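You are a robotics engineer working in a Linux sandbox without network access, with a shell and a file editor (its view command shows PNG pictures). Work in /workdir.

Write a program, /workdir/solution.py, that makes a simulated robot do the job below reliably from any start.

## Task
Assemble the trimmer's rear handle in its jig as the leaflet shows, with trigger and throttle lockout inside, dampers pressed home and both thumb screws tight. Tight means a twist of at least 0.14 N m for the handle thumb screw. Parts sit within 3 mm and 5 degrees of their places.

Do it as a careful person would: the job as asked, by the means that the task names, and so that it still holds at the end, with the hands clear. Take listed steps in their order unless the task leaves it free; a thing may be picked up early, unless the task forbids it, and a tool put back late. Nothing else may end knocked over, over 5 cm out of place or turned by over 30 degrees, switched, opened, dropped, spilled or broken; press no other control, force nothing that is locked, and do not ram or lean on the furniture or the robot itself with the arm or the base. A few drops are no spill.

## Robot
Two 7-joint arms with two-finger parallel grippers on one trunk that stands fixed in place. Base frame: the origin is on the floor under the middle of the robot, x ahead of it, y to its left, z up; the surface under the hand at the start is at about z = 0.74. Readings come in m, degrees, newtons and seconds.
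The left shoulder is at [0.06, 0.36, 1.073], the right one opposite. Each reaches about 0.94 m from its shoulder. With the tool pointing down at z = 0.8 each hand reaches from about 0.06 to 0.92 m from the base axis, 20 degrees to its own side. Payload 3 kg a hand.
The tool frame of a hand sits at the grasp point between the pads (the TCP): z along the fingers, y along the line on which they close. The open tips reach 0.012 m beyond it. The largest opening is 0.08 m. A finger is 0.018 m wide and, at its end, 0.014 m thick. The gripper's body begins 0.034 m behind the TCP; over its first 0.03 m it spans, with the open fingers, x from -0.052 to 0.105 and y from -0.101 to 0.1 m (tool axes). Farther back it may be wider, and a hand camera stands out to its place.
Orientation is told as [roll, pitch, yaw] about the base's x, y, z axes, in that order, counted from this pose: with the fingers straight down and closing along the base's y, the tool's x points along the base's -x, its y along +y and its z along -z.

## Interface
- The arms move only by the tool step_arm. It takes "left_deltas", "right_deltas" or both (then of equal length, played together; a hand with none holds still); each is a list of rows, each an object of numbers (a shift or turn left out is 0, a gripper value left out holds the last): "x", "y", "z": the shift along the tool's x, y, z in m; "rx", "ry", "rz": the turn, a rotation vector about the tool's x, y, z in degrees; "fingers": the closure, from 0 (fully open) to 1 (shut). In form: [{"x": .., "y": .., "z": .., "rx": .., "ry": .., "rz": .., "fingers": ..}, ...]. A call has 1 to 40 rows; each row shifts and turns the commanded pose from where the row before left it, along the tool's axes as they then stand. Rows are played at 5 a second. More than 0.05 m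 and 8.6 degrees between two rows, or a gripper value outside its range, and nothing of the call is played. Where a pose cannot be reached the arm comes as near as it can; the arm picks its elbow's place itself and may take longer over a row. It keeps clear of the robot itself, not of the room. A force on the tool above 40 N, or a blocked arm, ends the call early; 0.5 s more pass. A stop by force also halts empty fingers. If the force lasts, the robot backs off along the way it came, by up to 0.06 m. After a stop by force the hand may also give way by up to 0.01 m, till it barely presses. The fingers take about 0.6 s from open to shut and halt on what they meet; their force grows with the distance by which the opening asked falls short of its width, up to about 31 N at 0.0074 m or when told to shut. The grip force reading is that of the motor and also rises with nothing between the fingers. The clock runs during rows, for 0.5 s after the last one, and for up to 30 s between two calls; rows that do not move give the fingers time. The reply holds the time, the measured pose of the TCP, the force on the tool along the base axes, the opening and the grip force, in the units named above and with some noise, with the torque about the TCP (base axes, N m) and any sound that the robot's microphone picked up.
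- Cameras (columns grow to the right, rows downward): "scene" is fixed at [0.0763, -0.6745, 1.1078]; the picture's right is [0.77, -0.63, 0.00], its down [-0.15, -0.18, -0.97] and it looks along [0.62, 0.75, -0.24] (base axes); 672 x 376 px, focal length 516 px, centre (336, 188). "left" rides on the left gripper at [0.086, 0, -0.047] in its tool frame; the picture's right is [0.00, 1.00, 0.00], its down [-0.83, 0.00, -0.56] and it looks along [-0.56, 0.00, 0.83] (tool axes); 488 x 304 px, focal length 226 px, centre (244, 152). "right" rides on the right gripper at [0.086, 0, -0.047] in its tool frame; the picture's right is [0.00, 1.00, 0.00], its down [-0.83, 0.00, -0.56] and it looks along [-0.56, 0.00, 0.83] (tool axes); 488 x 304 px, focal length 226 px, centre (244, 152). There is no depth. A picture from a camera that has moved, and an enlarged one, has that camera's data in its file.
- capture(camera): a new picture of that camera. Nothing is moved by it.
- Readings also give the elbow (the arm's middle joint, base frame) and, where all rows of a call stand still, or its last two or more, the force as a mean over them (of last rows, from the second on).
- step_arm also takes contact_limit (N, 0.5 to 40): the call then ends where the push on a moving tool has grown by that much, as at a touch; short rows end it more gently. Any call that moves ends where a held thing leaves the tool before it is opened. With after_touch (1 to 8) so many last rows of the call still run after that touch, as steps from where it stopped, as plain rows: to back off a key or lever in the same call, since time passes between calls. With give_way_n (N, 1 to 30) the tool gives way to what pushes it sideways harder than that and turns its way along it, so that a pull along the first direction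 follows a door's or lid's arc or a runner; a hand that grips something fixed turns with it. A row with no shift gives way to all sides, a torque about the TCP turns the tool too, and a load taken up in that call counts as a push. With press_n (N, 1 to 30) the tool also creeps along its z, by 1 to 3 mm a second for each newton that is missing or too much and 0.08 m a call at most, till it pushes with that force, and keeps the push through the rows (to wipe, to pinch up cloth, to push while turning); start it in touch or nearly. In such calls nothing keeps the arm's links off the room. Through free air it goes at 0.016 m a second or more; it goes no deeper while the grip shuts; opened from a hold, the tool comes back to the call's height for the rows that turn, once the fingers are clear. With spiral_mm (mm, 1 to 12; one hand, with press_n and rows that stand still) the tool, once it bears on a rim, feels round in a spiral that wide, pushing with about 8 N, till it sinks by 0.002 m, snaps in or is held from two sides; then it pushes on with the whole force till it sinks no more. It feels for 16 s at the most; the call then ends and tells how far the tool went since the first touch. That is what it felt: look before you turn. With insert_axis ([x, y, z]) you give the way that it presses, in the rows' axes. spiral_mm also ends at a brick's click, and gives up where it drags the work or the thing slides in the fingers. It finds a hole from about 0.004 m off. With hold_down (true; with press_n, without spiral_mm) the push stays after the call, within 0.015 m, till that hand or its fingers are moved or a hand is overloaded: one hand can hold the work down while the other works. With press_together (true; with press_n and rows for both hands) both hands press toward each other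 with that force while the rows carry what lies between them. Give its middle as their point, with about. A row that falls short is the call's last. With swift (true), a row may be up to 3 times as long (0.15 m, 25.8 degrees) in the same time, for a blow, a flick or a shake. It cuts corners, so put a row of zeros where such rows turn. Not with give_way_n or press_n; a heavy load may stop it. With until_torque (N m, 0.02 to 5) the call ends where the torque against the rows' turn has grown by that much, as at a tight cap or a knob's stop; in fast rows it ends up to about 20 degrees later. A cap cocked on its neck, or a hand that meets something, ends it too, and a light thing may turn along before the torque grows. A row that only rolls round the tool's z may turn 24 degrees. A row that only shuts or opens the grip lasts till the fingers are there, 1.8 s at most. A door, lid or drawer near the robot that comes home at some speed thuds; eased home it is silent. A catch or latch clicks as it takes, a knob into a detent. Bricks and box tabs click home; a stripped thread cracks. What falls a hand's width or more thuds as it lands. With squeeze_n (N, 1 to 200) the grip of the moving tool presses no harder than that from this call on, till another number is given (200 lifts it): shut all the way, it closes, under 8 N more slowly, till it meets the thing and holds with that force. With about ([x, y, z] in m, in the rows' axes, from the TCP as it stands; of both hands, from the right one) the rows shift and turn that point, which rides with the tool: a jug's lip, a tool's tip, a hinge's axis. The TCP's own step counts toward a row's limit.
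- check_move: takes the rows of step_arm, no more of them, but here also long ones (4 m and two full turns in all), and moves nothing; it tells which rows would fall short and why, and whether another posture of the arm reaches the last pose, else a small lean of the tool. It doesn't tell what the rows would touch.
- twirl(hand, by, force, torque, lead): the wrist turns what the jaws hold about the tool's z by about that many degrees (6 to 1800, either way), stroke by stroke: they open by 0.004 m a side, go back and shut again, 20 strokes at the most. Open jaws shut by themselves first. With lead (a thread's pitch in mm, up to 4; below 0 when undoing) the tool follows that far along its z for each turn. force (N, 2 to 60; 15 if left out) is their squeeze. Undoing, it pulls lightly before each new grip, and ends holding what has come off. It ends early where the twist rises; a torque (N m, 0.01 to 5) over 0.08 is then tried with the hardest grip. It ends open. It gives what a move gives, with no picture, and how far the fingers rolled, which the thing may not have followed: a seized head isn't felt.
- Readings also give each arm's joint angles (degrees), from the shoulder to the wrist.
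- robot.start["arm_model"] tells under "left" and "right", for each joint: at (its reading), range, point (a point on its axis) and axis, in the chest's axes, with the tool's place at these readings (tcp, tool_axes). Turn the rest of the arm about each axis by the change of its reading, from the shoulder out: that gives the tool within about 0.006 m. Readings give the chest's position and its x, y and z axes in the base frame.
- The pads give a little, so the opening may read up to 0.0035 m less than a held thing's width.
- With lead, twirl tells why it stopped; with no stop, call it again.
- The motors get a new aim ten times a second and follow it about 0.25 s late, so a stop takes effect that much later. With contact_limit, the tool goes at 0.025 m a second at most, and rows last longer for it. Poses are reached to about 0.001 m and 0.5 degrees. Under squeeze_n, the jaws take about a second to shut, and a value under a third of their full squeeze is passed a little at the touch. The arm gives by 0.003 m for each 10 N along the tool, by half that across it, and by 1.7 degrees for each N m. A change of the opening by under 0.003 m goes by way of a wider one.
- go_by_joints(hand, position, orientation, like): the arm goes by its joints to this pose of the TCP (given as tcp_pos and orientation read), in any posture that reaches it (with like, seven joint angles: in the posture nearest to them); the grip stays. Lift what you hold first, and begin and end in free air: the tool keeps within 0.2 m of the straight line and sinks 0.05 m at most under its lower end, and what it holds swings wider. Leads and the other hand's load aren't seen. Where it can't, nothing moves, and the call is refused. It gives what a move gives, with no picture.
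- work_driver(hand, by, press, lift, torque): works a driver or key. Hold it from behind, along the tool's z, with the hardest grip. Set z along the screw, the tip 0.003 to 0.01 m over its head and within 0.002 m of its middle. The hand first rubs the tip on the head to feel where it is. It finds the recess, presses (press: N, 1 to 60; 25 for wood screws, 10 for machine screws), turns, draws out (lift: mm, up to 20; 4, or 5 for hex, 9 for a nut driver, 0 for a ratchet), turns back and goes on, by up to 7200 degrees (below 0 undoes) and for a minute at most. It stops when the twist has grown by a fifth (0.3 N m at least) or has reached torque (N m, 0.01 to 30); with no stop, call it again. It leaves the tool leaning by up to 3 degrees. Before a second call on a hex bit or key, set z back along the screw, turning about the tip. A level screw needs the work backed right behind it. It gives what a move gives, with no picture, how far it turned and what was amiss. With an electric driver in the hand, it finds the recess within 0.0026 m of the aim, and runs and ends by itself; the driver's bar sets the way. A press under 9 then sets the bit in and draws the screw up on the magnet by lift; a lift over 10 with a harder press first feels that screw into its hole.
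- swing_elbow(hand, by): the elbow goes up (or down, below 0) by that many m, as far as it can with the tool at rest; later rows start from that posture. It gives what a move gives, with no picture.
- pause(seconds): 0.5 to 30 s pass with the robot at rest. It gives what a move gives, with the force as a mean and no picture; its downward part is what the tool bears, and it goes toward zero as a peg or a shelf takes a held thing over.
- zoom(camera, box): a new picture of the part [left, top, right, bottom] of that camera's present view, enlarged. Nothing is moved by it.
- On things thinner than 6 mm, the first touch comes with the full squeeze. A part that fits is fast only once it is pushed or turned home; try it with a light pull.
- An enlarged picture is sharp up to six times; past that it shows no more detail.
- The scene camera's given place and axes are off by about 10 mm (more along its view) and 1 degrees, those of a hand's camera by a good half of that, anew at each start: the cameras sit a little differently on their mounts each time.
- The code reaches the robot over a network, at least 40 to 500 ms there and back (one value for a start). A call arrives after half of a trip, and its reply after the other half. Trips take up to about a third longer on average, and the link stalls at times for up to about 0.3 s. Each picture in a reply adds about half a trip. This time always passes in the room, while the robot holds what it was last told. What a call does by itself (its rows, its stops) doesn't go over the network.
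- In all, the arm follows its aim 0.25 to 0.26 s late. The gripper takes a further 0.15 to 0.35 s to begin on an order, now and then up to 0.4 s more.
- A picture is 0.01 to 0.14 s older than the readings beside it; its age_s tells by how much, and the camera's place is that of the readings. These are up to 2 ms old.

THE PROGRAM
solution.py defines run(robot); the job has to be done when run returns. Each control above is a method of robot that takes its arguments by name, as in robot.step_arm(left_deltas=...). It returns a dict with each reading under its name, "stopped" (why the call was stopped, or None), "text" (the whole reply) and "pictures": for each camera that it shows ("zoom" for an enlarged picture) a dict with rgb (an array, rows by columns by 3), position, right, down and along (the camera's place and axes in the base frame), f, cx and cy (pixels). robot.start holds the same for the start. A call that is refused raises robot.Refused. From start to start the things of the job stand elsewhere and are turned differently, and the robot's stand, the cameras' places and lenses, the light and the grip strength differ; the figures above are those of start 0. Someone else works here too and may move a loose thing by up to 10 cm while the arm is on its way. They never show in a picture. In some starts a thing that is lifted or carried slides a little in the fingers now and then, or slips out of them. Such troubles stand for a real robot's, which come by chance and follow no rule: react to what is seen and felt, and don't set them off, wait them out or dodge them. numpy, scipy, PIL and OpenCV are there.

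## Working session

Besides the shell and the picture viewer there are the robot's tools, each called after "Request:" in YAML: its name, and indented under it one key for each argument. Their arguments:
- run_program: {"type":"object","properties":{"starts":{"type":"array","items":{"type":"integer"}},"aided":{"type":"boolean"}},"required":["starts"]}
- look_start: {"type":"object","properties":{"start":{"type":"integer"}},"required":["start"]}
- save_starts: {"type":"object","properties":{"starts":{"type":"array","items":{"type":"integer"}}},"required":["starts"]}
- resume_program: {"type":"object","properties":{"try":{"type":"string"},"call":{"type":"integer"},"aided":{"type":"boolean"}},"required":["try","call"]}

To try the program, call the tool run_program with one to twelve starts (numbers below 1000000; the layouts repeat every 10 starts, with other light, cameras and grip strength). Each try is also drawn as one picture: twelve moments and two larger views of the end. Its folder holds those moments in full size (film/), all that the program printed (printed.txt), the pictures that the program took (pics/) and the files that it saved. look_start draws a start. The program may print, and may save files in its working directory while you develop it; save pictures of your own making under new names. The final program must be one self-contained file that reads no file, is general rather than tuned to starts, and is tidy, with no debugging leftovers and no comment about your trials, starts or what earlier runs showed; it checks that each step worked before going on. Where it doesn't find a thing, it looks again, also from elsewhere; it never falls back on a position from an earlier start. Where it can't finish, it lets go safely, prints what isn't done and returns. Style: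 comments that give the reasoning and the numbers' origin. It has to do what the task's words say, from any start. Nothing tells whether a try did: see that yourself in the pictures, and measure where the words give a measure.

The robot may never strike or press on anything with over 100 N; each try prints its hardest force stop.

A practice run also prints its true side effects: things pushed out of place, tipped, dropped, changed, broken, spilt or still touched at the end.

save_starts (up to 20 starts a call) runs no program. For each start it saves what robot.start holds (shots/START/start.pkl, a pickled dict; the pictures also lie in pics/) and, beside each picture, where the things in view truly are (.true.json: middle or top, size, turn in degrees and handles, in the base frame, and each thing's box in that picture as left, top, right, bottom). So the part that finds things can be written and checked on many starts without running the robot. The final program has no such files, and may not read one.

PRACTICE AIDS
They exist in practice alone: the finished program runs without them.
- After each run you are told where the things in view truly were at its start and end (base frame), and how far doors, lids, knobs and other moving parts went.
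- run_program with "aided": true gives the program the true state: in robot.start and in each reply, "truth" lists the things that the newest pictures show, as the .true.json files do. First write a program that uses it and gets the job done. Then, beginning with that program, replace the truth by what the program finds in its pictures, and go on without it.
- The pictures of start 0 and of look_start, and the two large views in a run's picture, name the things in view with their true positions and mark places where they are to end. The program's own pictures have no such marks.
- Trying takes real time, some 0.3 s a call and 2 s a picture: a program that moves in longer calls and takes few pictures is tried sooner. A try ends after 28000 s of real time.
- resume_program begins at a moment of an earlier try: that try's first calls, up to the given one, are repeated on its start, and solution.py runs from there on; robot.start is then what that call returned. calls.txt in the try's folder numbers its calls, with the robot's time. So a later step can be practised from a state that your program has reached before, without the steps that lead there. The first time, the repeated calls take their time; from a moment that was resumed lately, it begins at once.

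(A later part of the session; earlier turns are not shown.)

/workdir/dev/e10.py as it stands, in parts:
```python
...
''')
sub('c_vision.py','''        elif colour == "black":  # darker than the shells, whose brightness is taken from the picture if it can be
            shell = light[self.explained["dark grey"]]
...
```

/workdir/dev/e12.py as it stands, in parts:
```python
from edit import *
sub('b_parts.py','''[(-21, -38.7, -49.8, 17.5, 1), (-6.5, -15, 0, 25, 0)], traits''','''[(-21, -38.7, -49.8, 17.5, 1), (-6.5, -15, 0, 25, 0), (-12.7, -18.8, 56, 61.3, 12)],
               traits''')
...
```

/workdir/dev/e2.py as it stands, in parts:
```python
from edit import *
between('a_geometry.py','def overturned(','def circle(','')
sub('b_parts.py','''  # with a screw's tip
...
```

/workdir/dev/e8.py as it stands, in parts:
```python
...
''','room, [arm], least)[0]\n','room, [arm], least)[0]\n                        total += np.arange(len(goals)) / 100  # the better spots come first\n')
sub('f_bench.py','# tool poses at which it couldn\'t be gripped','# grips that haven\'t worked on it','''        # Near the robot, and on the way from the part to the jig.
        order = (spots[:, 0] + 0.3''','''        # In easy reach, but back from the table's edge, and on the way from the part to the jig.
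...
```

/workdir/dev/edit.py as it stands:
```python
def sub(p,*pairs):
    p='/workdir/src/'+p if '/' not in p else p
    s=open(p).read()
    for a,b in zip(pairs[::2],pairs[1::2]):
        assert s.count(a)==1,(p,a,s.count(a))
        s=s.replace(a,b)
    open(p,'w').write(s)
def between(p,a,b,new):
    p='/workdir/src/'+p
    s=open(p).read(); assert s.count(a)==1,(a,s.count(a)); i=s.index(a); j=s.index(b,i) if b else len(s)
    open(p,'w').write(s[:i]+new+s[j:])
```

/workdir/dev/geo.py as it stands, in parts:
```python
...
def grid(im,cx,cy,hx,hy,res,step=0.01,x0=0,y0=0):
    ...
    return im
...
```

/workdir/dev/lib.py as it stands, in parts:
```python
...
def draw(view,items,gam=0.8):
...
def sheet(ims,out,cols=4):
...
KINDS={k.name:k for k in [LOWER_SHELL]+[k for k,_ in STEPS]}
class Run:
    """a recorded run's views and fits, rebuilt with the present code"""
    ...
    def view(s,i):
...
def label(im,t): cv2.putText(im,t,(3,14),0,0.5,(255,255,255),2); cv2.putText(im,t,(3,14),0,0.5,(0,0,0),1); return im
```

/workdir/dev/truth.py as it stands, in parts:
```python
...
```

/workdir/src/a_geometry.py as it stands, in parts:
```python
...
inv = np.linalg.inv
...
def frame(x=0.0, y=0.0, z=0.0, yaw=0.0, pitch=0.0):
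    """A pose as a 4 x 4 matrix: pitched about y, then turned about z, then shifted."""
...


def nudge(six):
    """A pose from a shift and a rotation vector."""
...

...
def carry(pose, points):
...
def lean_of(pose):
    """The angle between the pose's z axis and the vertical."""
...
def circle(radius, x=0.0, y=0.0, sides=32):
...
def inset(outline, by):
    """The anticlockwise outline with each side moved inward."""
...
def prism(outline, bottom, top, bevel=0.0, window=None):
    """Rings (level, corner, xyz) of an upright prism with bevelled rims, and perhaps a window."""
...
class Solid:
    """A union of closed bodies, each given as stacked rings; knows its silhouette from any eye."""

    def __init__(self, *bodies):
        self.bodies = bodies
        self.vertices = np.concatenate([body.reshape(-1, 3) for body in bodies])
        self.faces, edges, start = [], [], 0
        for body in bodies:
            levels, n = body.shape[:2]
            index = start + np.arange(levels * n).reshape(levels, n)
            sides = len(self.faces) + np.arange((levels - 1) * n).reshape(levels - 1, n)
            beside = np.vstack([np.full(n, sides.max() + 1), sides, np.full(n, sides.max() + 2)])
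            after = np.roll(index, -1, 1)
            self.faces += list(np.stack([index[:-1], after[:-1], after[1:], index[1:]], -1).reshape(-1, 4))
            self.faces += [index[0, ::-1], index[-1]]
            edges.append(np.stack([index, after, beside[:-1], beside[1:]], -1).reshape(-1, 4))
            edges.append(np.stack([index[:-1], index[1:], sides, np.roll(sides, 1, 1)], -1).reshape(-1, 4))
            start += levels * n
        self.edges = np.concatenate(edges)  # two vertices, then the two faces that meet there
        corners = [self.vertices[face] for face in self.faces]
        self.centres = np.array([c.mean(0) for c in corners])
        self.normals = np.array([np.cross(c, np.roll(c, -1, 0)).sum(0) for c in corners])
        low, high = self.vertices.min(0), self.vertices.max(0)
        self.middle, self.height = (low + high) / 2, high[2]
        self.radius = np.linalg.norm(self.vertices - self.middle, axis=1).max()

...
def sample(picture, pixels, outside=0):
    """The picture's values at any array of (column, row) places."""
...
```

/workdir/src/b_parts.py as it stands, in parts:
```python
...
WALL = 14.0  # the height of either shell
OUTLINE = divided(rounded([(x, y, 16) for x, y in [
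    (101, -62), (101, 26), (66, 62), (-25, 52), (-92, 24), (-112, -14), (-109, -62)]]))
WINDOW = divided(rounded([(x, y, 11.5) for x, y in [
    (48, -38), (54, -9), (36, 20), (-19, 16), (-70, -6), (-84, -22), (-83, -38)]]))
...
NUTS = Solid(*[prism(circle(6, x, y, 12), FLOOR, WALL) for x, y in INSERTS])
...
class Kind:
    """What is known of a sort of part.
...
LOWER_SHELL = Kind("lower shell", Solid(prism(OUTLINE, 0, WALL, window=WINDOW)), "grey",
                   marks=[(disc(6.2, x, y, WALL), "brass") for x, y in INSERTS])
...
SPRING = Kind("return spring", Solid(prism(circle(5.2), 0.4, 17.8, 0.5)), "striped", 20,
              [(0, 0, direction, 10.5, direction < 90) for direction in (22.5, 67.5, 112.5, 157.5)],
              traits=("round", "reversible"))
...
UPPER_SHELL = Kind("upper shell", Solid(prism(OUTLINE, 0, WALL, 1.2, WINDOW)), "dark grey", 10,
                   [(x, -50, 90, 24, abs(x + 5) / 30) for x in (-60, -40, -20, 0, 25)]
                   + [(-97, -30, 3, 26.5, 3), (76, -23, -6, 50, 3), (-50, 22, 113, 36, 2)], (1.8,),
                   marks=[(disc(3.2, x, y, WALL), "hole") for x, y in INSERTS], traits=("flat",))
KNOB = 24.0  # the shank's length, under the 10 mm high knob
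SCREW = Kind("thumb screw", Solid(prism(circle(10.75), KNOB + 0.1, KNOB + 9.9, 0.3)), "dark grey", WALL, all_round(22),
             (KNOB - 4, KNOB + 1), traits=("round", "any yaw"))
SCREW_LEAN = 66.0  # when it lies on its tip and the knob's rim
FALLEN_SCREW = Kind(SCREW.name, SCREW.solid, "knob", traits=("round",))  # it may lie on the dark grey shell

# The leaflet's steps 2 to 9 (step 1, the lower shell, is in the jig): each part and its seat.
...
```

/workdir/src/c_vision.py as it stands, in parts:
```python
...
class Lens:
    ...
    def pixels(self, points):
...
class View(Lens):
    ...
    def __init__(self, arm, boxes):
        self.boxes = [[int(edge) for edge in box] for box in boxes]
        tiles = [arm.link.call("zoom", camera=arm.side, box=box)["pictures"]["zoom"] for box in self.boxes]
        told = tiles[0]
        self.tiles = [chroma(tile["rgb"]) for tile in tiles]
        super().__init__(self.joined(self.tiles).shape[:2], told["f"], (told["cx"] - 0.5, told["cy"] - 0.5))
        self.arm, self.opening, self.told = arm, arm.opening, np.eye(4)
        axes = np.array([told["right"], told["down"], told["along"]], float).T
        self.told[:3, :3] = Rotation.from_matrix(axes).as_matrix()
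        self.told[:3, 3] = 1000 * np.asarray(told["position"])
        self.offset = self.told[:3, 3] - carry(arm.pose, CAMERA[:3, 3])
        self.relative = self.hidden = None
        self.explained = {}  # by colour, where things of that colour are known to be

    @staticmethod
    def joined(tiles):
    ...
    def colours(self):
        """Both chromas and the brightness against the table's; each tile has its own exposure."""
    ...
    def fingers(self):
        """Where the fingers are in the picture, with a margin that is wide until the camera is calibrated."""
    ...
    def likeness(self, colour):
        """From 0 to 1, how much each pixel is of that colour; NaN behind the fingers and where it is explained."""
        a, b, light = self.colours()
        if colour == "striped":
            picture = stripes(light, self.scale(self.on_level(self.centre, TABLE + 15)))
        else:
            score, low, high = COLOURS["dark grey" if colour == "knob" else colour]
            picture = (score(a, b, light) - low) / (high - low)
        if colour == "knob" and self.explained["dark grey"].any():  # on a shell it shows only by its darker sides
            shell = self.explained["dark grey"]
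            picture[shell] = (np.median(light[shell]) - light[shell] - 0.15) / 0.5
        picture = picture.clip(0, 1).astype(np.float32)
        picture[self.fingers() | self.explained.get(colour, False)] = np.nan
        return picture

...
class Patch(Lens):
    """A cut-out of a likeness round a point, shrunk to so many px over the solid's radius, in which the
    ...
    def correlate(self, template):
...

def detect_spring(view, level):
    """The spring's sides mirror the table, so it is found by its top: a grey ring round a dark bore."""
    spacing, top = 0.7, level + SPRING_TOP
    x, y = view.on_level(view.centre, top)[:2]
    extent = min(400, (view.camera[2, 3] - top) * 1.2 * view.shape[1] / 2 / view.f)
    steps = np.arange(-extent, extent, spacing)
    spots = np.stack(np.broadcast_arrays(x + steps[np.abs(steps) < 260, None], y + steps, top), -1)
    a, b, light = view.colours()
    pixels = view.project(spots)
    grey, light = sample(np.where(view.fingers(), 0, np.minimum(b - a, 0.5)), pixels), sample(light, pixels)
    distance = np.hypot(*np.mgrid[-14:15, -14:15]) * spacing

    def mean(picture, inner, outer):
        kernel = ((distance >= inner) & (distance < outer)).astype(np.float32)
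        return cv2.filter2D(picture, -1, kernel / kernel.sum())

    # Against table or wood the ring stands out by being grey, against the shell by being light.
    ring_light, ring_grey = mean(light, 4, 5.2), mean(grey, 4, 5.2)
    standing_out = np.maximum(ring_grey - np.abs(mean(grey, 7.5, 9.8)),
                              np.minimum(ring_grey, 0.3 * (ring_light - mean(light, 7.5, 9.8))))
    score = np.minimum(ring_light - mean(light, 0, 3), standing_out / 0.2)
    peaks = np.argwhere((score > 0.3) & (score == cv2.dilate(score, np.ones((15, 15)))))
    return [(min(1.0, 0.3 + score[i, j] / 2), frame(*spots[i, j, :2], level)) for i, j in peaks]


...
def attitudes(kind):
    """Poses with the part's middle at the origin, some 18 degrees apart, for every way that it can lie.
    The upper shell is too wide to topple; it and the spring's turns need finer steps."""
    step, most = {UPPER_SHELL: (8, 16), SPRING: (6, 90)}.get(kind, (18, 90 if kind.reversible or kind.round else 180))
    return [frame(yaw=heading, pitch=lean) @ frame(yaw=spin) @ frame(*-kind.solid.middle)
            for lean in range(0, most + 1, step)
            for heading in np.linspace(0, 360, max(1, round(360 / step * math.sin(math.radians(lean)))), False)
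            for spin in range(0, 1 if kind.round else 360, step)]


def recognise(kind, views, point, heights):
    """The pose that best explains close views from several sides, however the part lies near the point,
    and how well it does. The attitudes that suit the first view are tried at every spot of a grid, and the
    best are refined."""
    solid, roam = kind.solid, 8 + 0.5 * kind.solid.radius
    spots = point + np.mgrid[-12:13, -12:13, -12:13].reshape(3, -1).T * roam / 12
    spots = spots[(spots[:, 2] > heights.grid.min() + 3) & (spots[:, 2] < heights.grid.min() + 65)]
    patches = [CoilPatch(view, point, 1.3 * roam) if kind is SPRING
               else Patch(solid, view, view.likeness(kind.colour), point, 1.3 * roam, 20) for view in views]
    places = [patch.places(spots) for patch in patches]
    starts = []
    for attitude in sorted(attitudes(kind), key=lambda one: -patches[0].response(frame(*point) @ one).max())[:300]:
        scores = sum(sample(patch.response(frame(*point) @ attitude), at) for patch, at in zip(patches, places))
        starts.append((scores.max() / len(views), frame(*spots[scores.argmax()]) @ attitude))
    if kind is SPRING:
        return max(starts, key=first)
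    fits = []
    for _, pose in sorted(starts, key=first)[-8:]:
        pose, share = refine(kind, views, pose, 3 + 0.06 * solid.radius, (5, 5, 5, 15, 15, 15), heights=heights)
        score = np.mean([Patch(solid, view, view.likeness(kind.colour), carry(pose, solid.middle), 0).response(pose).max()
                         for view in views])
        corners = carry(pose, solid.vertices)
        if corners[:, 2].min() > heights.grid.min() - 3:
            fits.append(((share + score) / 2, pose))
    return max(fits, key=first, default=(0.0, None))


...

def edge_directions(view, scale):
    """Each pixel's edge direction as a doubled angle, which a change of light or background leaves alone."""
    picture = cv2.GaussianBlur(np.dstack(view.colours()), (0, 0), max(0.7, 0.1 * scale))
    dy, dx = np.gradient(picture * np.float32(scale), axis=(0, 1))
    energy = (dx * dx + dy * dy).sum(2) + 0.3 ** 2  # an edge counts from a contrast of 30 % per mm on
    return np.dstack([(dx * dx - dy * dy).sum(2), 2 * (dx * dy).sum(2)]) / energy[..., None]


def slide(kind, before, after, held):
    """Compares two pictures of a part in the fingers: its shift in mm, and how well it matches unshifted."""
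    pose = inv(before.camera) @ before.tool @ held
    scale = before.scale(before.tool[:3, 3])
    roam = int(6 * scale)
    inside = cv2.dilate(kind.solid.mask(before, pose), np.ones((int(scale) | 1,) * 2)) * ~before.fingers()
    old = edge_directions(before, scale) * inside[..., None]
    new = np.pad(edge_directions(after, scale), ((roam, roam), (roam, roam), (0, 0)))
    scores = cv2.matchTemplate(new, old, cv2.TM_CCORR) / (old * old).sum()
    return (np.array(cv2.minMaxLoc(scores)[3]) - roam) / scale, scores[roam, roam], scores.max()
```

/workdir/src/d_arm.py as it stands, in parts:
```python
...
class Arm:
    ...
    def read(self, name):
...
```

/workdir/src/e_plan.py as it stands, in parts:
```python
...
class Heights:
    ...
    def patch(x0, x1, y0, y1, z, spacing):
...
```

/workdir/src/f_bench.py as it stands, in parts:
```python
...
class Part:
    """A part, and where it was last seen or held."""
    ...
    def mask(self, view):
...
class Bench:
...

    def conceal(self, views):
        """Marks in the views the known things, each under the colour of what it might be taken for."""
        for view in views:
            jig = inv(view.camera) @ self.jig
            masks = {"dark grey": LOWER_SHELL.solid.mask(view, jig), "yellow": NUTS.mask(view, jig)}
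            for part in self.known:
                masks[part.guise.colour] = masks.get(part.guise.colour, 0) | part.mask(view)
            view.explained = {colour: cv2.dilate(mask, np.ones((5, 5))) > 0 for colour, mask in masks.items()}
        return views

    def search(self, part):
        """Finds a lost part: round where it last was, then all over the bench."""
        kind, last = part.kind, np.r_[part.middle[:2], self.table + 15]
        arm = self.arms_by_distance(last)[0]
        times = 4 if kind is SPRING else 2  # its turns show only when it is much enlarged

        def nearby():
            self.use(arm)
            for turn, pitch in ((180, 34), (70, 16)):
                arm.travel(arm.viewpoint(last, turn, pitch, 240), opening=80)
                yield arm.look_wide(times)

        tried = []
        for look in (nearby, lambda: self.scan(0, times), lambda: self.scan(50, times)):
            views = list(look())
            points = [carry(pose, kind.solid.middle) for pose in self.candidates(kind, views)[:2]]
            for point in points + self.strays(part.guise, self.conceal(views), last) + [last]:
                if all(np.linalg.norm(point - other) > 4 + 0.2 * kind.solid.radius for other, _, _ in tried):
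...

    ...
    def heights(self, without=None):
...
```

```bash
cd /workdir; grep -v "  lower\|share\|  shell\|  hold\|aligned\|jig?\|calibrated" runs/024_start16/notes.txt | awk '$1>76' | cut -c1-170 | head -150
```

```text
 77 TROUBLE the fingers met something over the upper shell
 78 plan upper shell left via [815.  80.] lean 0 cost 10.78 pitch -12.00 -12.00 yaw -0.00 grip [-21.35 -50 14.68] 24
 80   measured upper shell 1 [869.52 173.45 740.23 -0 -0 -94.32] change [-3.74 -0.72 0] 0.00
 80 TROUBLE the upper shell isn't where it was
 91 upper shell [(0.46, 787, 142, -98)]
 91   stray [777.5 202.5 745.2] 0.32
 91   stray [805 80 745.2] 0.22
 91   stray [895 310 745.2] 0.12
 97   located upper shell 0.76 [787.2 146.88 747.8] lean 0.24 yaw -98.24
 97   settled upper shell True [787.2 146.88 747.2] 0.00 0.60
 97 plan upper shell right direct cost 6.60 pitch 18.00 18.00 yaw -96.00 grip [75.78 -25.07 14.91] 50
100   measured upper shell 1 [787.05 141.12 740.2 -0 -0 -98.49] change [0.24 -0.39 0] 0.94
100 plan upper shell right direct cost 5.74 pitch 18.00 18.00 yaw -96.00 grip [75.78 -25.07 14.91] 50
103   measured upper shell 2 [787.06 141.2 740.21 -0 -0 -98.57] change [0.01 0.08 0.01] 0.83
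106   shut 51.50 41.40 [0.9, -0.3, -0.2]
107   in hand [-0.12 -0.44 0.43 0.19 0.72 0.01] 0.91
114   gap 1.20 [-1.1 -0.49 -1.2]
120   sits upper shell [0.81 0.49 0.62] 0.32 time 219.20
120 plan thumb screw right direct cost 0.80 pitch -0.00 0.00 yaw 165.00 grip [0 0 32] 22
122   measured thumb screw 1 [791.77 -306.44 740.12 0 -0 -0.51] change [-0.05 0.53 -0.08] 0.69
122 plan thumb screw right direct cost 0.19 pitch 0.00 0.00 yaw 165.00 grip [0 0 32] 22
126   measured thumb screw 2 [791.06 -306.45 740.14 -0 -0 -0.51] change [-0.71 -0.02 0.02] 0.67
128   shut 20.60 41.80 [-0.4, -0.4, 0.0]
129   in hand [0.5 0.29 -0.17 0.57 0.03 -0.07] 0.94
131 DROPPED thumb screw way
132 TROUBLE the part has slipped out of the fingers
142 thumb screw []
142   stray [775 -120 757.2] 0.77
142   stray [627.5 -265 745.2] 0.73
142   stray [745 -62.5 757.2] 0.73
142   stray [775 -140 783.2] 0.72
148   located thumb screw 0.24 [775.52 -126.82 771.02] lean 53.29 yaw 12.45
154   located thumb screw 0.46 [626.33 -266.81 752.15] lean 8.14 yaw -121.59
160   located thumb screw 0.14 [740.55 -74.11 771.5] lean 109.82 yaw -90.07
166   located thumb screw 0.17 [780.14 -124.09 766.16] lean 107.27 yaw -156.34
172   located thumb screw 0.31 [759.24 -251.6 761.81] lean 97.79 yaw -88.26
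207 thumb screw []
207   stray [767.5 -127.5 765.2] 0.70
207   stray [712.5 -397.5 745.2] 0.68
207   stray [627.5 -265 745.2] 0.67
207   stray [765 -102.5 791.2] 0.50
213   located thumb screw 0.27 [774.73 -126.93 772.03] lean 48.67 yaw 7.03
219   located thumb screw 0.46 [712.04 -400.11 750.13] lean 57.95 yaw -87.96
225   located thumb screw 0.13 [752.12 -110.89 800.86] lean 62.61 yaw 23.68
261 thumb screw []
261   stray [772.5 -125 761.2] 0.74
261   stray [627.5 -262.5 745.2] 0.68
261   stray [710 -400 745.2] 0.65
261   stray [755 -95 791.2] 0.51
267   located thumb screw 0.26 [774.69 -126.85 771.37] lean 58.91 yaw 14.66
273   located thumb screw 0.29 [741.76 -81.38 777.14] lean 43.94 yaw -22.61
273   settled thumb screw False [712.04 -400.11 750.13] 57.95 -19.07
273 plan thumb screw right via [ 713. -343.] lean 64 cost 3.25 pitch 6.00 -0.00 yaw -174.96 grip [-4.92 -0.43 31.42] 22.00
278   shut 16.40 42.40 [0.1, 0.6, -0.2]
297 thumb screw [(0.76, 697, -323, 0)]
297   stray [700 -320 745.2] 0.76
297   stray [627.5 -267.5 745.2] 0.73
297   stray [785 -125 757.2] 0.71
297   stray [755 -252.5 757.2] 0.71
303   located thumb screw 0.48 [701.46 -319.15 751.31] lean 63.53 yaw -119.59
309   located thumb screw 0.48 [701.37 -319.08 751.88] lean 63.42 yaw -117.09
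315   located thumb screw 0.49 [626.5 -266.7 751.85] lean 7.60 yaw -62.88
321   located thumb screw 0.23 [775.38 -126.58 770.97] lean 57.78 yaw 15.78
327   located thumb screw 0.32 [752.93 -250.96 762.53] lean 88.63 yaw 90.01
333   located thumb screw 0.47 [701.35 -319.11 751.53] lean 63.38 yaw -113.44
368 thumb screw [(0.66, 699, -325, 0), (0.66, 698, -307, 0), (0.66, 708, -316, 0)]
368   stray [700 -315 745.2] 0.83
368   stray [627.5 -265 745.2] 0.71
368   stray [765 -125 765.2] 0.65
368   stray [765 -102.5 791.2] 0.48
374   located thumb screw 0.45 [699.78 -318.65 749.96] lean 59.88 yaw -99.55
380   located thumb screw 0.13 [777.06 -123.4 766.38] lean 61.55 yaw 25.96
386   located thumb screw 0.13 [756.21 -106.63 793.26] lean 53.74 yaw 21.49
387   unwind left [96.5, -10.8, -125.6, 129.9, -12.4, 44.3, -156.3]
422 thumb screw [(0.67, 696, -304, 0), (0.66, 697, -322, 0), (0.66, 704, -314, 0)]
422   stray [700 -317.5 745.2] 0.82
422   stray [627.5 -262.5 745.2] 0.73
422   stray [772.5 -125 761.2] 0.69
422   stray [762.5 -95 783.2] 0.47
429   located thumb screw 0.27 [774.67 -126.77 771.36] lean 59.00 yaw 19.00
435   located thumb screw 0.17 [749.82 -85.34 787.16] lean 68.91 yaw 150.39
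435   settled thumb screw False [626.5 -266.7 751.85] 172.40 -17.34
435 plan thumb screw right via [ 671. -320.] lean 90 cost 26.91 pitch -36.00 48.00 yaw -45.50 grip [4.64 -5.72 20.83] 25.00
442   shut 16.80 42.00 [0.1, -0.3, 0.3]
451   unwind right [-51.4, 48.9, 51.9, 117.6, -142.6, 27.3, -69.1]
463 thumb screw [(0.77, 702, -324, 0)]
463   stray [785 -122.5 757.2] 0.71
463   stray [755 -252.5 757.2] 0.70
463   stray [765 -135 770.2] 0.69
463   stray [735 -252.5 757.2] 0.68
469   located thumb screw 0.43 [702.2 -322.25 769.02] lean 31.63 yaw -94.87
475   located thumb screw 0.24 [775.46 -126.7 771.22] lean 59.59 yaw 22.42
481   located thumb screw 0.32 [754.31 -251.24 763.47] lean 88.38 yaw 89.11
487   located thumb screw 0.15 [780.28 -120.71 761.73] lean 62.19 yaw 13.14
493   located thumb screw 0.17 [745.88 -256.59 769.49] lean 109.41 yaw -89.99
499   located thumb screw 0.34 [700.89 -319.82 749.36] lean 22.33 yaw 61.07
534 thumb screw [(0.71, 702, -324, 0), (0.55, 701, -307, -1)]
534   stray [702.5 -320 745.2] 0.85
534   stray [767.5 -127.5 765.2] 0.65
534   stray [765 -105 791.2] 0.48
534   stray [997.5 -242.5 779.2] 0.43
541   located thumb screw 0.44 [701.95 -321.93 768.93] lean 28.99 yaw -87.21
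547   located thumb screw 0.34 [701.27 -319.72 750.12] lean 21.36 yaw 62.61
553   located thumb screw 0.17 [776.93 -119.3 760.54] lean 77.20 yaw 44.76
559   located thumb screw 0.18 [757.99 -118.95 798.98] lean 54.24 yaw 22.67
565   located thumb screw 0.40 [1012.1 -243.24 761.7] lean 58.55 yaw 96.05
566   unwind left [97.9, -10.1, -126.9, 129.9, -11.8, 44.5, -156.7]
599 thumb screw [(0.56, 697, -303, 0), (0.52, 698, -323, 0)]
599   stray [700 -320 745.2] 0.85
599   stray [770 -125 761.2] 0.69
599   stray [760 -95 783.2] 0.50
599   stray [780 -142.5 776.2] 0.42
606   located thumb screw 0.20 [748.5 -84.27 786.87] lean 71.95 yaw 151.61
612   located thumb screw 0.27 [776.24 -127.66 774.63] lean 46.80 yaw 4.70
612   settled thumb screw False [701.95 -321.93 768.93] 28.99 -0.27
612 plan thumb screw right direct cost 2.38 pitch -18.00 10.99 yaw 164.40 grip [-0.37 0.1 30.96] 22.00
619   shut 18.50 41.90 [-0.2, 0.3, -0.3]
627   gap -0.76 [-0.51 0.2 0.76]
637   twirl [1.28 -0.97 0.5] None 1190.00 None 26.30
638   twirl [2.08 -2.87 0.9] None 900.00 None 26.30
639   twirl [3.88 -2.97 2.2] None 900.00 None 26.30
640   twirl [3.48 -3.67 2.9] None 890.00 None 26.30
641   twirl [5.78 -3.77 3.9] None 900.00 None 26.30
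642   twirl [6.68 -4.87 3.8] None 900.00 None 26.30
645 plan thumb screw right direct cost 0.31 pitch 0.00 0.00 yaw 30.00 grip [0 0 32] 22
647   measured thumb screw 1 [750.98 -218.97 766.2 0 0 -89.8] change [0 0 0] 0.00
647 TROUBLE the thumb screw isn't where it was
657 thumb screw [(0.73, 702, -311, 0)]
657   stray [757.5 -132.5 757.2] 0.80
657   stray [742.5 -65 757.2] 0.77
657   stray [755 -82.5 770.2] 0.74
657   stray [700 -317.5 745.2] 0.70
663   located thumb screw 0.49 [701.28 -319.18 751.83] lean 60.60 yaw -107.12
669   located thumb screw 0.15 [757.78 -134.94 762.06] lean 87.61 yaw 119.80
675   located thumb screw 0.18 [735.04 -75.86 770.79] lean 91.81 yaw -35.62
681   located thumb screw 0.22 [741.85 -81.54 781.79] lean 45.41 yaw 58.84
687   located thumb screw 0.46 [699.8 -318.73 751.21] lean 8.78 yaw -56.67
693   located thumb screw 0.15 [742.51 -210.06 771.25] lean 57.43 yaw 61.63
728 thumb screw [(0.67, 700, -325, 0), (0.66, 707, -316, 0), (0.66, 699, -307, 0)]
728   stray [745 -207.5 765.2] 0.84
728   stray [760 -135 761.2] 0.78
728   stray [700 -315 745.2] 0.71
728   stray [997.5 -240 779.2] 0.44
734   located thumb screw 0.49 [700.04 -318.94 751.14] lean 10.31 yaw -6.69
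740   located thumb screw 0.47 [699.89 -319.08 751.72] lean 61.50 yaw -66.56
746   located thumb screw 0.20 [741.95 -218.02 775.97] lean 60.30 yaw 89.28
752   located thumb screw 0.37 [1007.38 -241.95 763.98] lean 67.02 yaw 9.91
753   unwind left [93.9, -11.5, -123.0, 130.0, -13.7, 44.5, -155.3]
787 thumb screw [(0.67, 696, -322, 0), (0.67, 696, -305, 0), (0.66, 704, -313, 0)]
787   stray [757.5 -135 765.2] 0.77
```

```bash
cd /workdir/dev; ./py truth.py 024 "thumb" 129-150 | cut -c1-150; cat > t37.py <<'E'
exec(open("lib.py").read())
r=Run(sys.argv[1]); b=r.job.bench; b.others,b.bare=r.meta['others'],r.meta['bare']
F=[f for f in r.fits if f[6]=='recognise' and f[0]=='thumb screw']
ims=[]
for f in [F[int(i)] for i in sys.argv[2:]]:
    b.parts=[Part(KINDS[n],q,l) for n,q,l in f[4]['parts']]
    V=b.conceal([r.view(v) for v in f[1]])
    ims+=[label(cv2.resize(draw(v,[] if f[5][0] is None else [(SCREW,f[5][0])]),(488,304)),str(v.call)) for v in V]
    ims+=[cv2.resize((255*np.nan_to_num(v.likeness('knob'),nan=.3)).astype(np.uint8)[::-1,::-1,None].repeat(3,2),(488,304)) for v in V]
sheet(ims,'a',3)
E
./py t37.py 024 0 2
```

```text
129 zoom  [(639, -191, 757, -108.0, 0), (792, -307, 757, -16.0, 0)]
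130 step_arm 234.8 [(639, -191, 757, -108.0, 0), (791, -307, 780, -16.0, 0)]
131 step_arm 237.7 [(639, -191, 757, -108.0, 0), (755, -115, 761, 0.0, 79)]
132 step_arm 240.2 [(639, -191, 757, -108.0, 0), (762, -114, 763, -151.0, 90)]
```

View /workdir/pics/a.png

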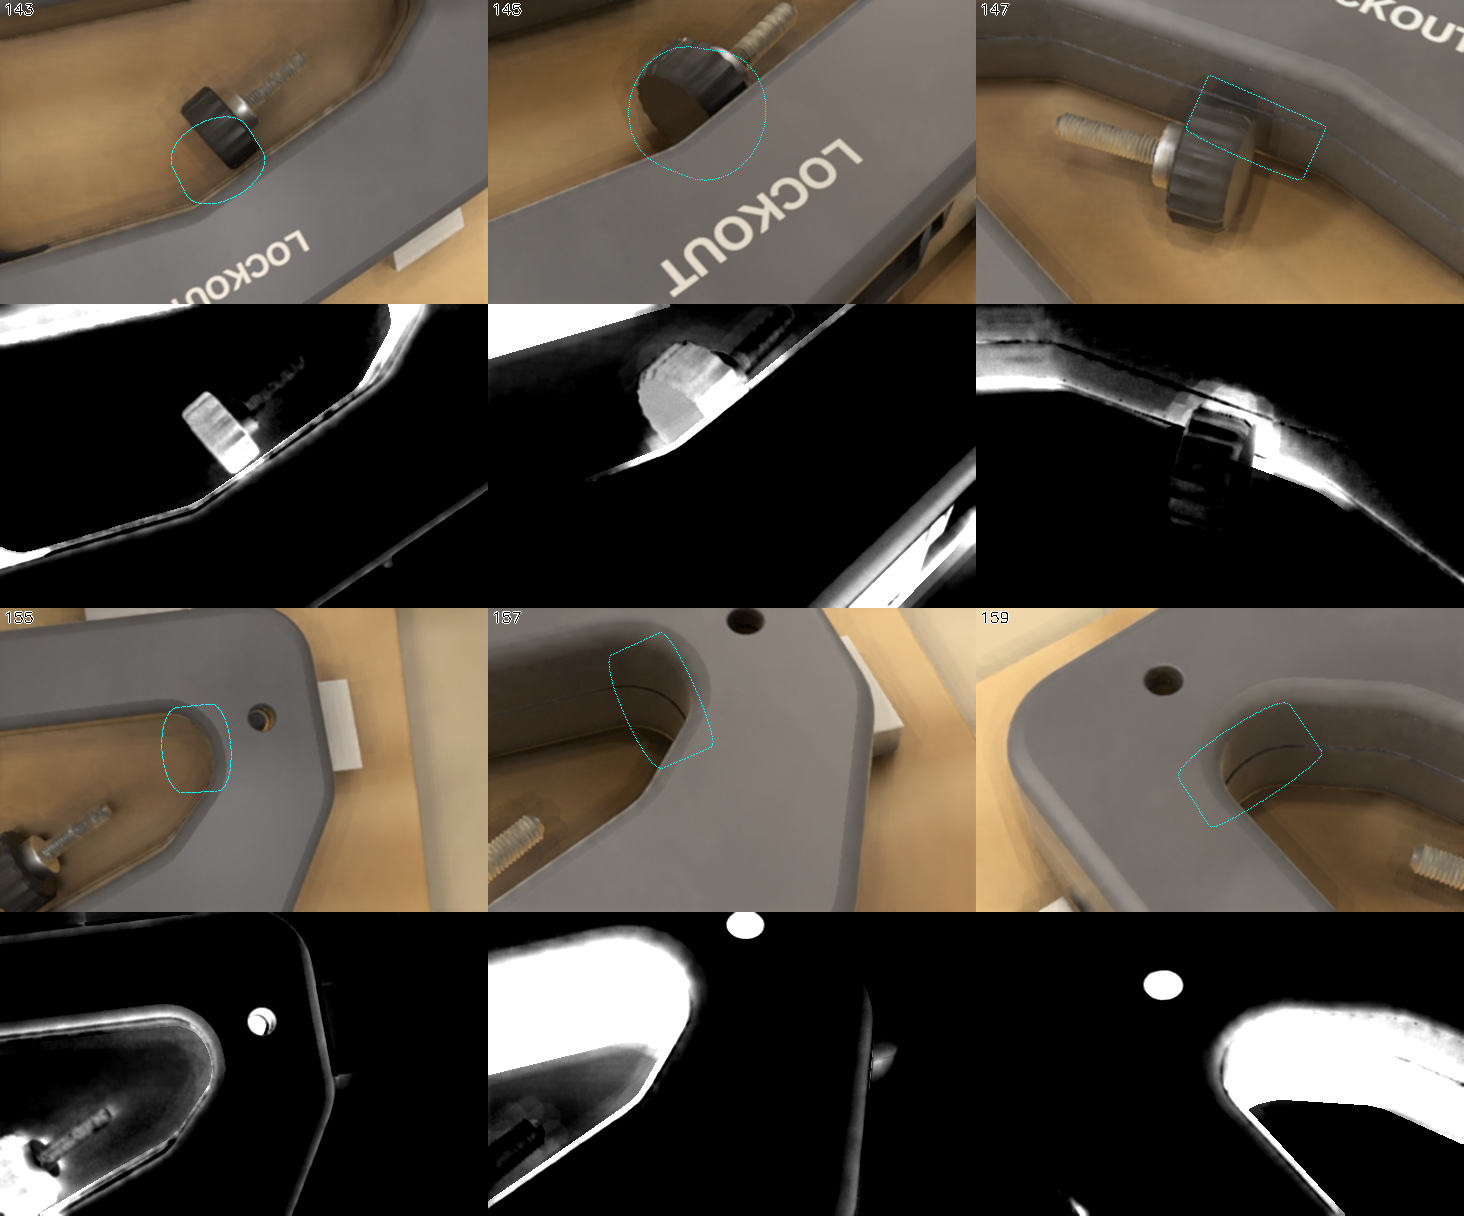

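```bash
cd /workdir/dev; cat > e13.py <<'E'
from edit import *
sub('b_parts.py','''FALLEN_SCREW = Kind(SCREW.name, SCREW.solid, "knob", traits=("round",))  # it may lie on the dark grey shell
''','''# A screw that has fallen is looked for whole, with its collar and shank, but round the knob's middle.
FALLEN_SCREW = Kind(SCREW.name, Solid(*SCREW.solid.bodies, prism(circle(5.3, sides=16), KNOB - 3, KNOB + 0.1),
                                      prism(circle(2.4, sides=12), 0, KNOB - 3), middle=SCREW.solid.middle),
                    "knob", traits=("round",))
LID = Solid(prism(inset(OUTLINE, 3), WALL - 0.1, WALL, window=inset(WINDOW, -3)))  # the upper shell's flat top
''')
sub('a_geometry.py','def __init__(self, *bodies):','def __init__(self, *bodies, middle=None):',
'''        self.middle, self.height = (low + high) / 2, high[2]
''','''        self.middle, self.height = (low + high) / 2 if middle is None else middle, high[2]
''')
sub('c_vision.py','''        if colour == "knob" and self.explained["dark grey"].any():  # on a shell it shows only by its darker sides
            shell = self.explained["dark grey"]
            picture[shell] = (np.median(light[shell]) - light[shell] - 0.15) / 0.5
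''','''        if colour == "knob" and self.lid.any():  # on the upper shell it shows only by its darker sides
            picture[self.lid] = (np.median(light[self.lid]) - light[self.lid] - 0.15) / 0.4
''','''        self.explained = {}  # by colour, where things of that colour are known to be
''','''        self.explained = {}  # by colour, where things of that colour are known to be
        self.lid = np.zeros(self.shape, bool)  # where the upper shell's top is
''','''def detect_spring(''','''class EdgePatch(Patch):
    """A screw has the shells' colour, so it is matched by the directions of its edges, on any ground."""

    def __init__(self, view, point, roam):
        scale = view.scale(point)
        edges = edge_directions(view, scale, 0.4, 0.08) * ~(view.fingers() | view.explained["screws"])[..., None]
        super().__init__(FALLEN_SCREW.solid, view, edges, point, roam, 60)

    def response(self, pose):
        inside = self.solid.mask(self, self.to_camera @ pose).astype(np.float32)
        dy, dx = np.gradient(cv2.GaussianBlur(inside, (0, 0), 0.8))
        return self.correlate(np.dstack([dx * dx - dy * dy, 2 * dx * dy]) / (dx * dx + dy * dy).sum())


def detect_spring(''')
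between('c_vision.py','def edge_directions','def slide','''def edge_directions(view, scale, blur=0.1, faint=0.3):
    """Each pixel's edge direction as a doubled angle, which a change of light or background leaves alone.
    The picture is blurred by so many mm first; an edge of the faint contrast per mm counts half."""
    picture = cv2.GaussianBlur(np.dstack(view.colours()), (0, 0), max(0.7, blur * scale))
    dy, dx = np.gradient(picture * np.float32(scale), axis=(0, 1))
    energy = (dx * dx + dy * dy).sum(2) + faint ** 2
    return np.dstack([(dx * dx - dy * dy).sum(2), 2 * (dx * dy).sum(2)]) / energy[..., None]


''')
between('c_vision.py','def recognise','    fits = []','''def matches(patches, point, roam, turns):
    """For each attitude, how well the patches together show it at its best spot near the point, and that pose."""
    spots = point + np.mgrid[-12:13, -12:13, -12:13].reshape(3, -1).T * roam / 12
    places = [patch.places(spots) for patch in patches]
    for turn in turns:
        scores = sum(sample(patch.response(frame(*point) @ turn), at) for patch, at in zip(patches, places))
        yield scores.max() / len(patches), frame(*spots[scores.argmax()]) @ turn


def recognise(kind, views, point, heights):
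    """The pose that best explains close views from several sides, however the part lies near the point,
    and how well it does. The attitudes that suit the first view are tried at every spot of a grid, and the
    best are refined."""
    solid, roam = kind.solid, 8 + 0.5 * kind.solid.radius if kind is not FALLEN_SCREW else 15
    special = {SPRING: CoilPatch, FALLEN_SCREW: EdgePatch}.get(kind)
    patches = [special(view, point, 1.3 * roam) if special
               else Patch(solid, view, view.likeness(kind.colour), point, 1.3 * roam, 20) for view in views]
    turns = sorted(attitudes(kind), key=lambda turn: -patches[0].response(frame(*point) @ turn).max())[:300]
    starts = [(score, pose) for score, pose in matches(patches, point, roam, turns)
              if carry(pose, solid.vertices)[:, 2].min() > heights.grid.min() - 6]
    if special and starts:  # these have no silhouette of one colour, so the same is done in finer steps
        pose = max(starts, key=first)[1]
        middle = carry(pose, solid.middle)
        turns = [frame(*-middle) @ pose @ frame(*solid.middle) @ nudge((0, 0, 0, a, b, 0)) @ frame(*-solid.middle)
                 for a in range(-6, 7, 2) for b in range(-6, 7, 2)]
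        return max(matches([special(view, middle, 5) for view in views], middle, 3, turns), key=first)
''')
sub('c_vision.py','{UPPER_SHELL: (8, 16), SPRING: (6, 90)}.get(kind, (18, 90 if kind.reversible or kind.round else 180))','{UPPER_SHELL: (8, 16), SPRING: (6, 90), FALLEN_SCREW: (9, 180)}.get(kind, (18, 90 if kind.reversible else 180))')
between('f_bench.py','    def conceal','    def search','''    def conceal(self, views):
        """Marks in the views the known things, each under the colour of what it might be taken for."""
        for view in views:
            to_camera = inv(view.camera)
            masks = {"dark grey": LOWER_SHELL.solid.mask(view, to_camera @ self.jig),
                     "yellow": NUTS.mask(view, to_camera @ self.jig), "screws": np.zeros(view.shape, np.uint8)}
            for part in self.known:
                colour = "screws" if part.kind is SCREW else part.kind.colour
                masks[colour] = masks.get(colour, 0) | part.guise.solid.mask(view, to_camera @ part.pose)
                if part.kind is UPPER_SHELL:
                    view.lid = LID.mask(view, to_camera @ part.pose) > 0
            view.explained = {colour: cv2.dilate(mask, np.ones((5, 5))) > 0 for colour, mask in masks.items()}
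            view.explained["knob"] = np.any(list(view.explained.values()), 0) & ~view.lid | view.explained["screws"]
        return views

''')
E
./py e13.py; cat > t41.py <<'E'
exec(open("lib.py").read())
r=Run(sys.argv[1]); b=r.job.bench; b.others,b.bare=r.meta['others'],r.meta['bare']
F=[f for f in r.fits if f[6]=='recognise' and f[0]=='thumb screw']
def truth(call):
    for n,k,e in r.log[call::-1]:
        if isinstance(e,dict) and e.get('truth'):
            T=e['truth']; T=T if isinstance(T,list) else T.get('things',T)
            return [(*[round(1000*v) for v in t['centre']],t.get('tilt')) for t in T if 'thumb' in t['name']]
ims=[]
for i in map(int,sys.argv[2:]):
    f=F[i]; b.parts=[Part(KINDS[n],q,l) for n,q,l in f[4]['parts']]
    V=b.conceal([r.view(v) for v in f[1]]); t=time.time()
    s,p=recognise(FALLEN_SCREW,V,f[2],b.heights())
    print(i,V[0].call,f[2].round(),'old',round(f[5][1],2),'new',round(s,2),*(() if p is None else (carry(p,(0,0,17)).round(1),round(lean_of(p)))),truth(V[0].call),round(time.time()-t,1))
    ims+=[label(cv2.resize(draw(v,[] if p is None else [(FALLEN_SCREW,p)]),(488,304)),f'{v.call} {s:.2f}') for v in V]
sheet(ims[:12],'a',3)
E
./py t41.py 024 0 2 3 4 1; ./py t41.py 023_start12 0 1 2 >/tmp/x; cat /tmp/x; ./py t41.py 024 0 3 5 8 >/dev/null
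```

```text
0 143 [ 775. -120.  757.] old 0.24 new 0.47 [ 761.9 -113.8  763.9] 90 [(762, -114, 763, 90), (639, -191, 757, 0)] 13.5
2 155 [745. -62. 757.] old 0.14 new 0.34 [747.4 -89.7 781.3] 121 [(762, -114, 763, 90), (639, -191, 757, 0)] 14.5
3 161 [ 775. -140.  783.] old 0.17 new 0.36 [ 762.1 -114.8  771.5] 88 [(762, -114, 763, 90), (639, -191, 757, 0)] 15.8
4 167 [ 772. -265.  755.] old 0.31 new 0.42 [ 771.1 -266.5  767.4] 151 [(762, -114, 763, 90), (639, -191, 757, 0)] 13.3
1 149 [ 628. -265.  745.] old 0.46 new 0.53 [ 630.1 -269.4  763.1] 166 [(762, -114, 763, 90), (639, -191, 757, 0)] 15.6
0 459 [ 706. -134.  769.] old 0.4 new 0.68 [ 705.9 -133.7  756.9] 0 [(706, -134, 757, 0), (801, -270, 777, 0)] 14.8
1 465 [ 825. -255.  757.] old 0.06 new 0.19 [ 813.  -233.5  757.3] 114 [(706, -134, 757, 0), (801, -270, 777, 0)] 13.1
2 471 [ 840. -218.  761.] old 0.08 new 0.32 [ 825.9 -225.1  781.7] 135 [(706, -134, 757, 0), (801, -270, 777, 0)] 13.6
```

View /workdir/pics/a.png

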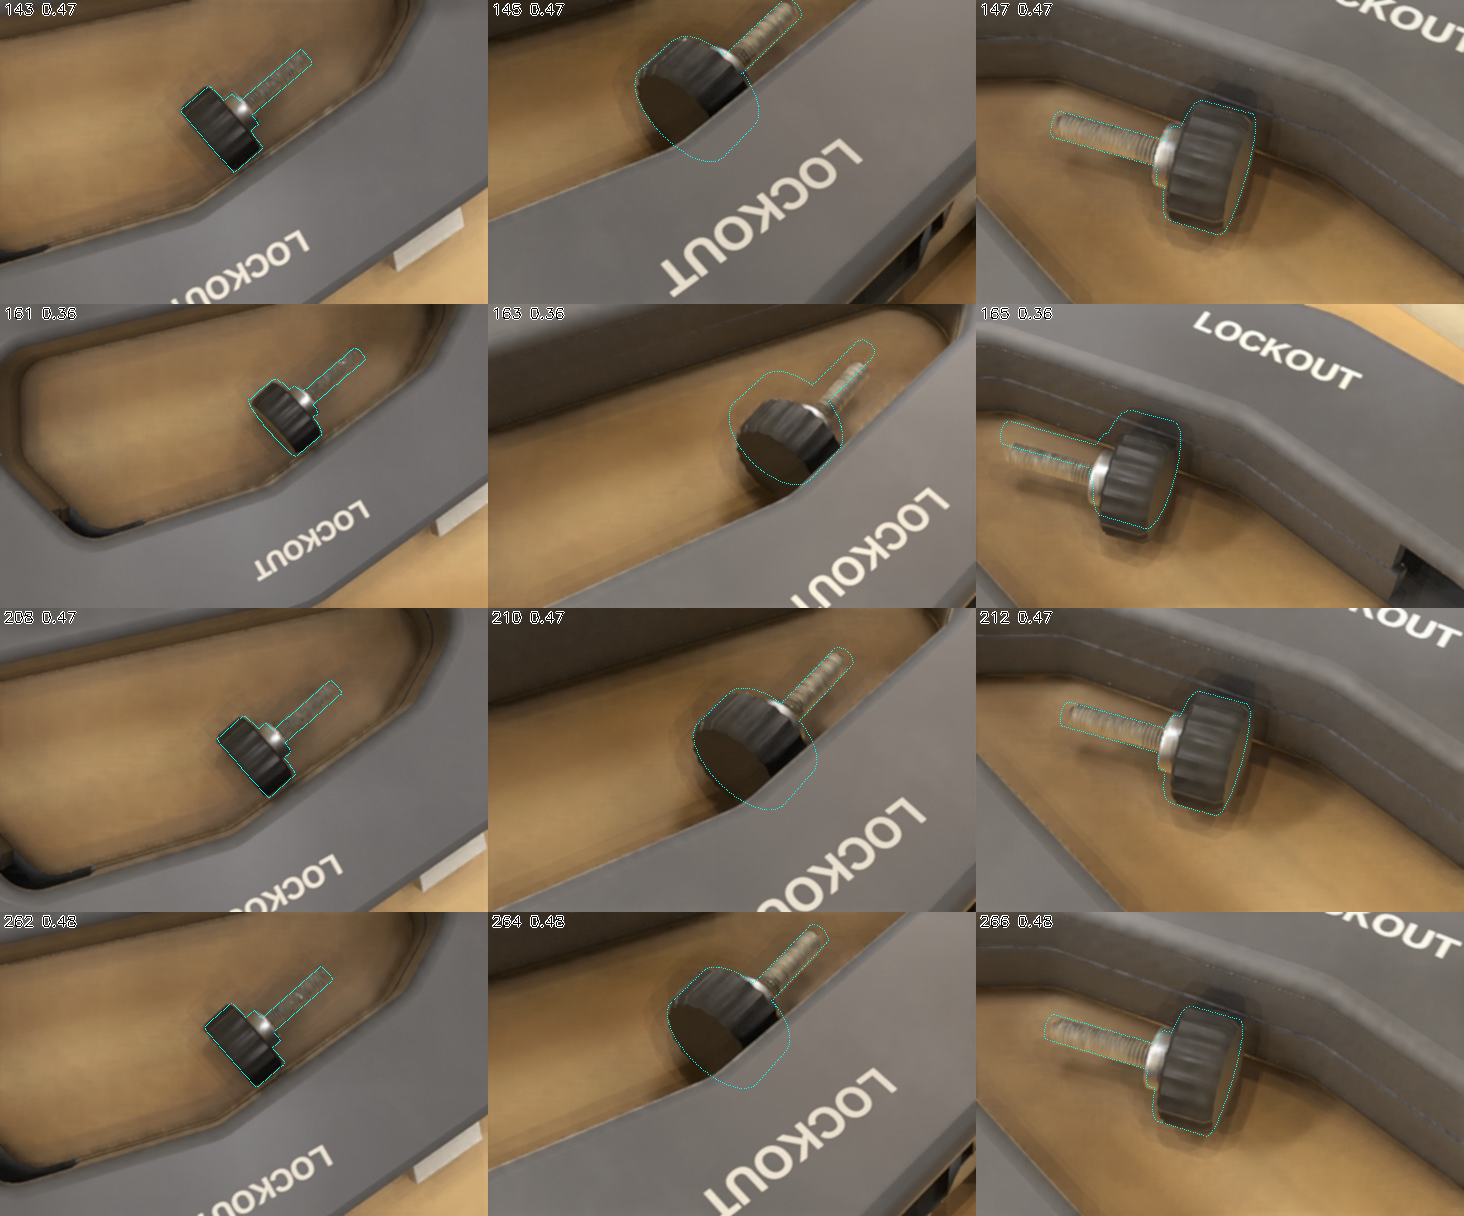

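```bash
cd /workdir/dev; cat > e14.py <<'E'
from edit import *
between('c_vision.py','class EdgePatch','def detect_spring','''class EdgePatch(Patch):
    """A screw has the shells' colour, so it is matched by the directions of its edges, on any ground."""

    def __init__(self, view, point, roam):
        edges = edge_directions(view, view.scale(point), 0.4, 0.08) * ~(view.fingers() | view.explained["parts"])[..., None]
        super().__init__(FALLEN_SCREW.solid, view, edges, point, roam, 48)

    def response(self, pose):
        inside = np.zeros(self.shape, np.float32)
        for body in self.solid.bodies:
            corners = np.round(16 * self.pixels(carry(self.to_camera @ pose, body.reshape(-1, 3)))).astype(np.int32)
            cv2.fillConvexPoly(inside, cv2.convexHull(corners), 1, shift=4)
        dy, dx = np.gradient(cv2.GaussianBlur(inside, (0, 0), 0.7))
        return self.correlate(np.dstack([dx * dx - dy * dy, 2 * dx * dy]) / (dx * dx + dy * dy).sum())


''')
between('f_bench.py','    def conceal','    def search','''    def conceal(self, views):
        """Marks in the views the known things, each under the colour of what it might be taken for."""
        for view in views:
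            to_camera = inv(view.camera)
            masks = {"dark grey": LOWER_SHELL.solid.mask(view, to_camera @ self.jig),
                     "yellow": NUTS.mask(view, to_camera @ self.jig), "parts": np.zeros(view.shape, np.uint8)}
            for part in self.known:
                masks[part.kind.colour] = masks.get(part.kind.colour, 0) | part.mask(view)
                if part.kind is UPPER_SHELL:
                    view.lid = LID.mask(view, to_camera @ part.pose) > 0
                elif part.seat is None or part.kind is SCREW:
                    masks["parts"] |= part.mask(view)
            view.explained = {colour: cv2.dilate(mask, np.ones((5, 5))) > 0 for colour, mask in masks.items()}
            view.explained["knob"] = view.explained["dark grey"] & ~view.lid | view.explained["parts"]
        return views

''')
E
./py e14.py; cat > t42.py <<'E'
exec(open("lib.py").read())
cv2.setNumThreads(1)
r=Run(sys.argv[1]); b=r.job.bench; b.others,b.bare=r.meta['others'],r.meta['bare']
F=[f for f in r.fits if f[6]=='recognise' and f[0]=='thumb screw']
def truth(call):
    for n,k,e in r.log[call::-1]:
        if isinstance(e,dict) and e.get('truth'):
            T=e['truth']; T=T if isinstance(T,list) else T.get('things',T)
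            t=[1000*np.array(t['centre']) for t in T if 'thumb' in t['name']]
            if len(t)==2: return t
out=[]
for i in map(int,sys.argv[3:]):
    f=F[i]; b.parts=[Part(KINDS[n],q,l) for n,q,l in f[4]['parts']]
    V=b.conceal([r.view(v) for v in f[1]]); t=time.time()
    s,p=recognise(FALLEN_SCREW,V,f[2],b.heights())
    if p is None: continue
    err=min(np.linalg.norm(carry(p,(0,0,17))-t) for t in truth(V[0].call))
    out.append((sys.argv[1],i,p,err)); r.cache.clear()
    print(i,f[2].round(),round(s,2),round(err,1),round(time.time()-t,1),flush=True)
pickle.dump(out,open(sys.argv[2],'wb'))
E
(./py t42.py 024 /tmp/a.pkl 0 1 2 3 4 5 7 8 9 10 13 14 16 17 > /tmp/a.txt &  ./py t42.py 023_start12 /tmp/b.pkl 0 1 2 3 4 5 6 7 10 11 12 > /tmp/b.txt; wait); cat /tmp/a.txt /tmp/b.txt
```

```text
0 [ 775. -120.  757.] 0.45 1.2 8.7
1 [ 628. -265.  745.] 0.41 77.4 8.5
2 [745. -62. 757.] 0.33 33.9 9.1
3 [ 775. -140.  783.] 0.34 7.7 8.6
4 [ 772. -265.  755.] 0.4 151.1 8.7
5 [ 768. -128.  765.] 0.45 1.0 9.0
7 [ 765. -102.  791.] 0.25 31.9 8.7
8 [ 772. -125.  761.] 0.46 1.0 9.1
9 [755. -95. 791.] 0.35 38.0 9.0
10 [ 697. -323.  769.] 0.5 146.6 10.0
13 [ 785. -125.  757.] 0.32 2.3 9.6
14 [ 755. -252.  757.] 0.27 141.5 10.4
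16 [ 698. -307.  769.] 0.47 145.1 9.6
17 [ 765. -125.  765.] 0.44 1.2 8.8
0 [ 706. -134.  769.] 0.64 0.4 8.8
1 [ 825. -255.  757.] 0.19 26.5 8.5
2 [ 840. -218.  761.] 0.18 71.9 8.7
3 [ 808. -242.  791.] 0.23 26.8 8.9
4 [ 818. -140.  761.] 0.18 109.1 8.7
5 [ 696. -137.  755.] 0.62 0.7 9.0
6 [965. 260. 758.] 0.18 471.5 8.8
7 [512. -92. 764.] 0.19 221.9 8.8
10 [958. 260. 779.] 0.19 462.3 8.9
11 [938. 260. 779.] 0.22 458.4 10.6
12 [918. 260. 779.] 0.2 464.5 10.9
```

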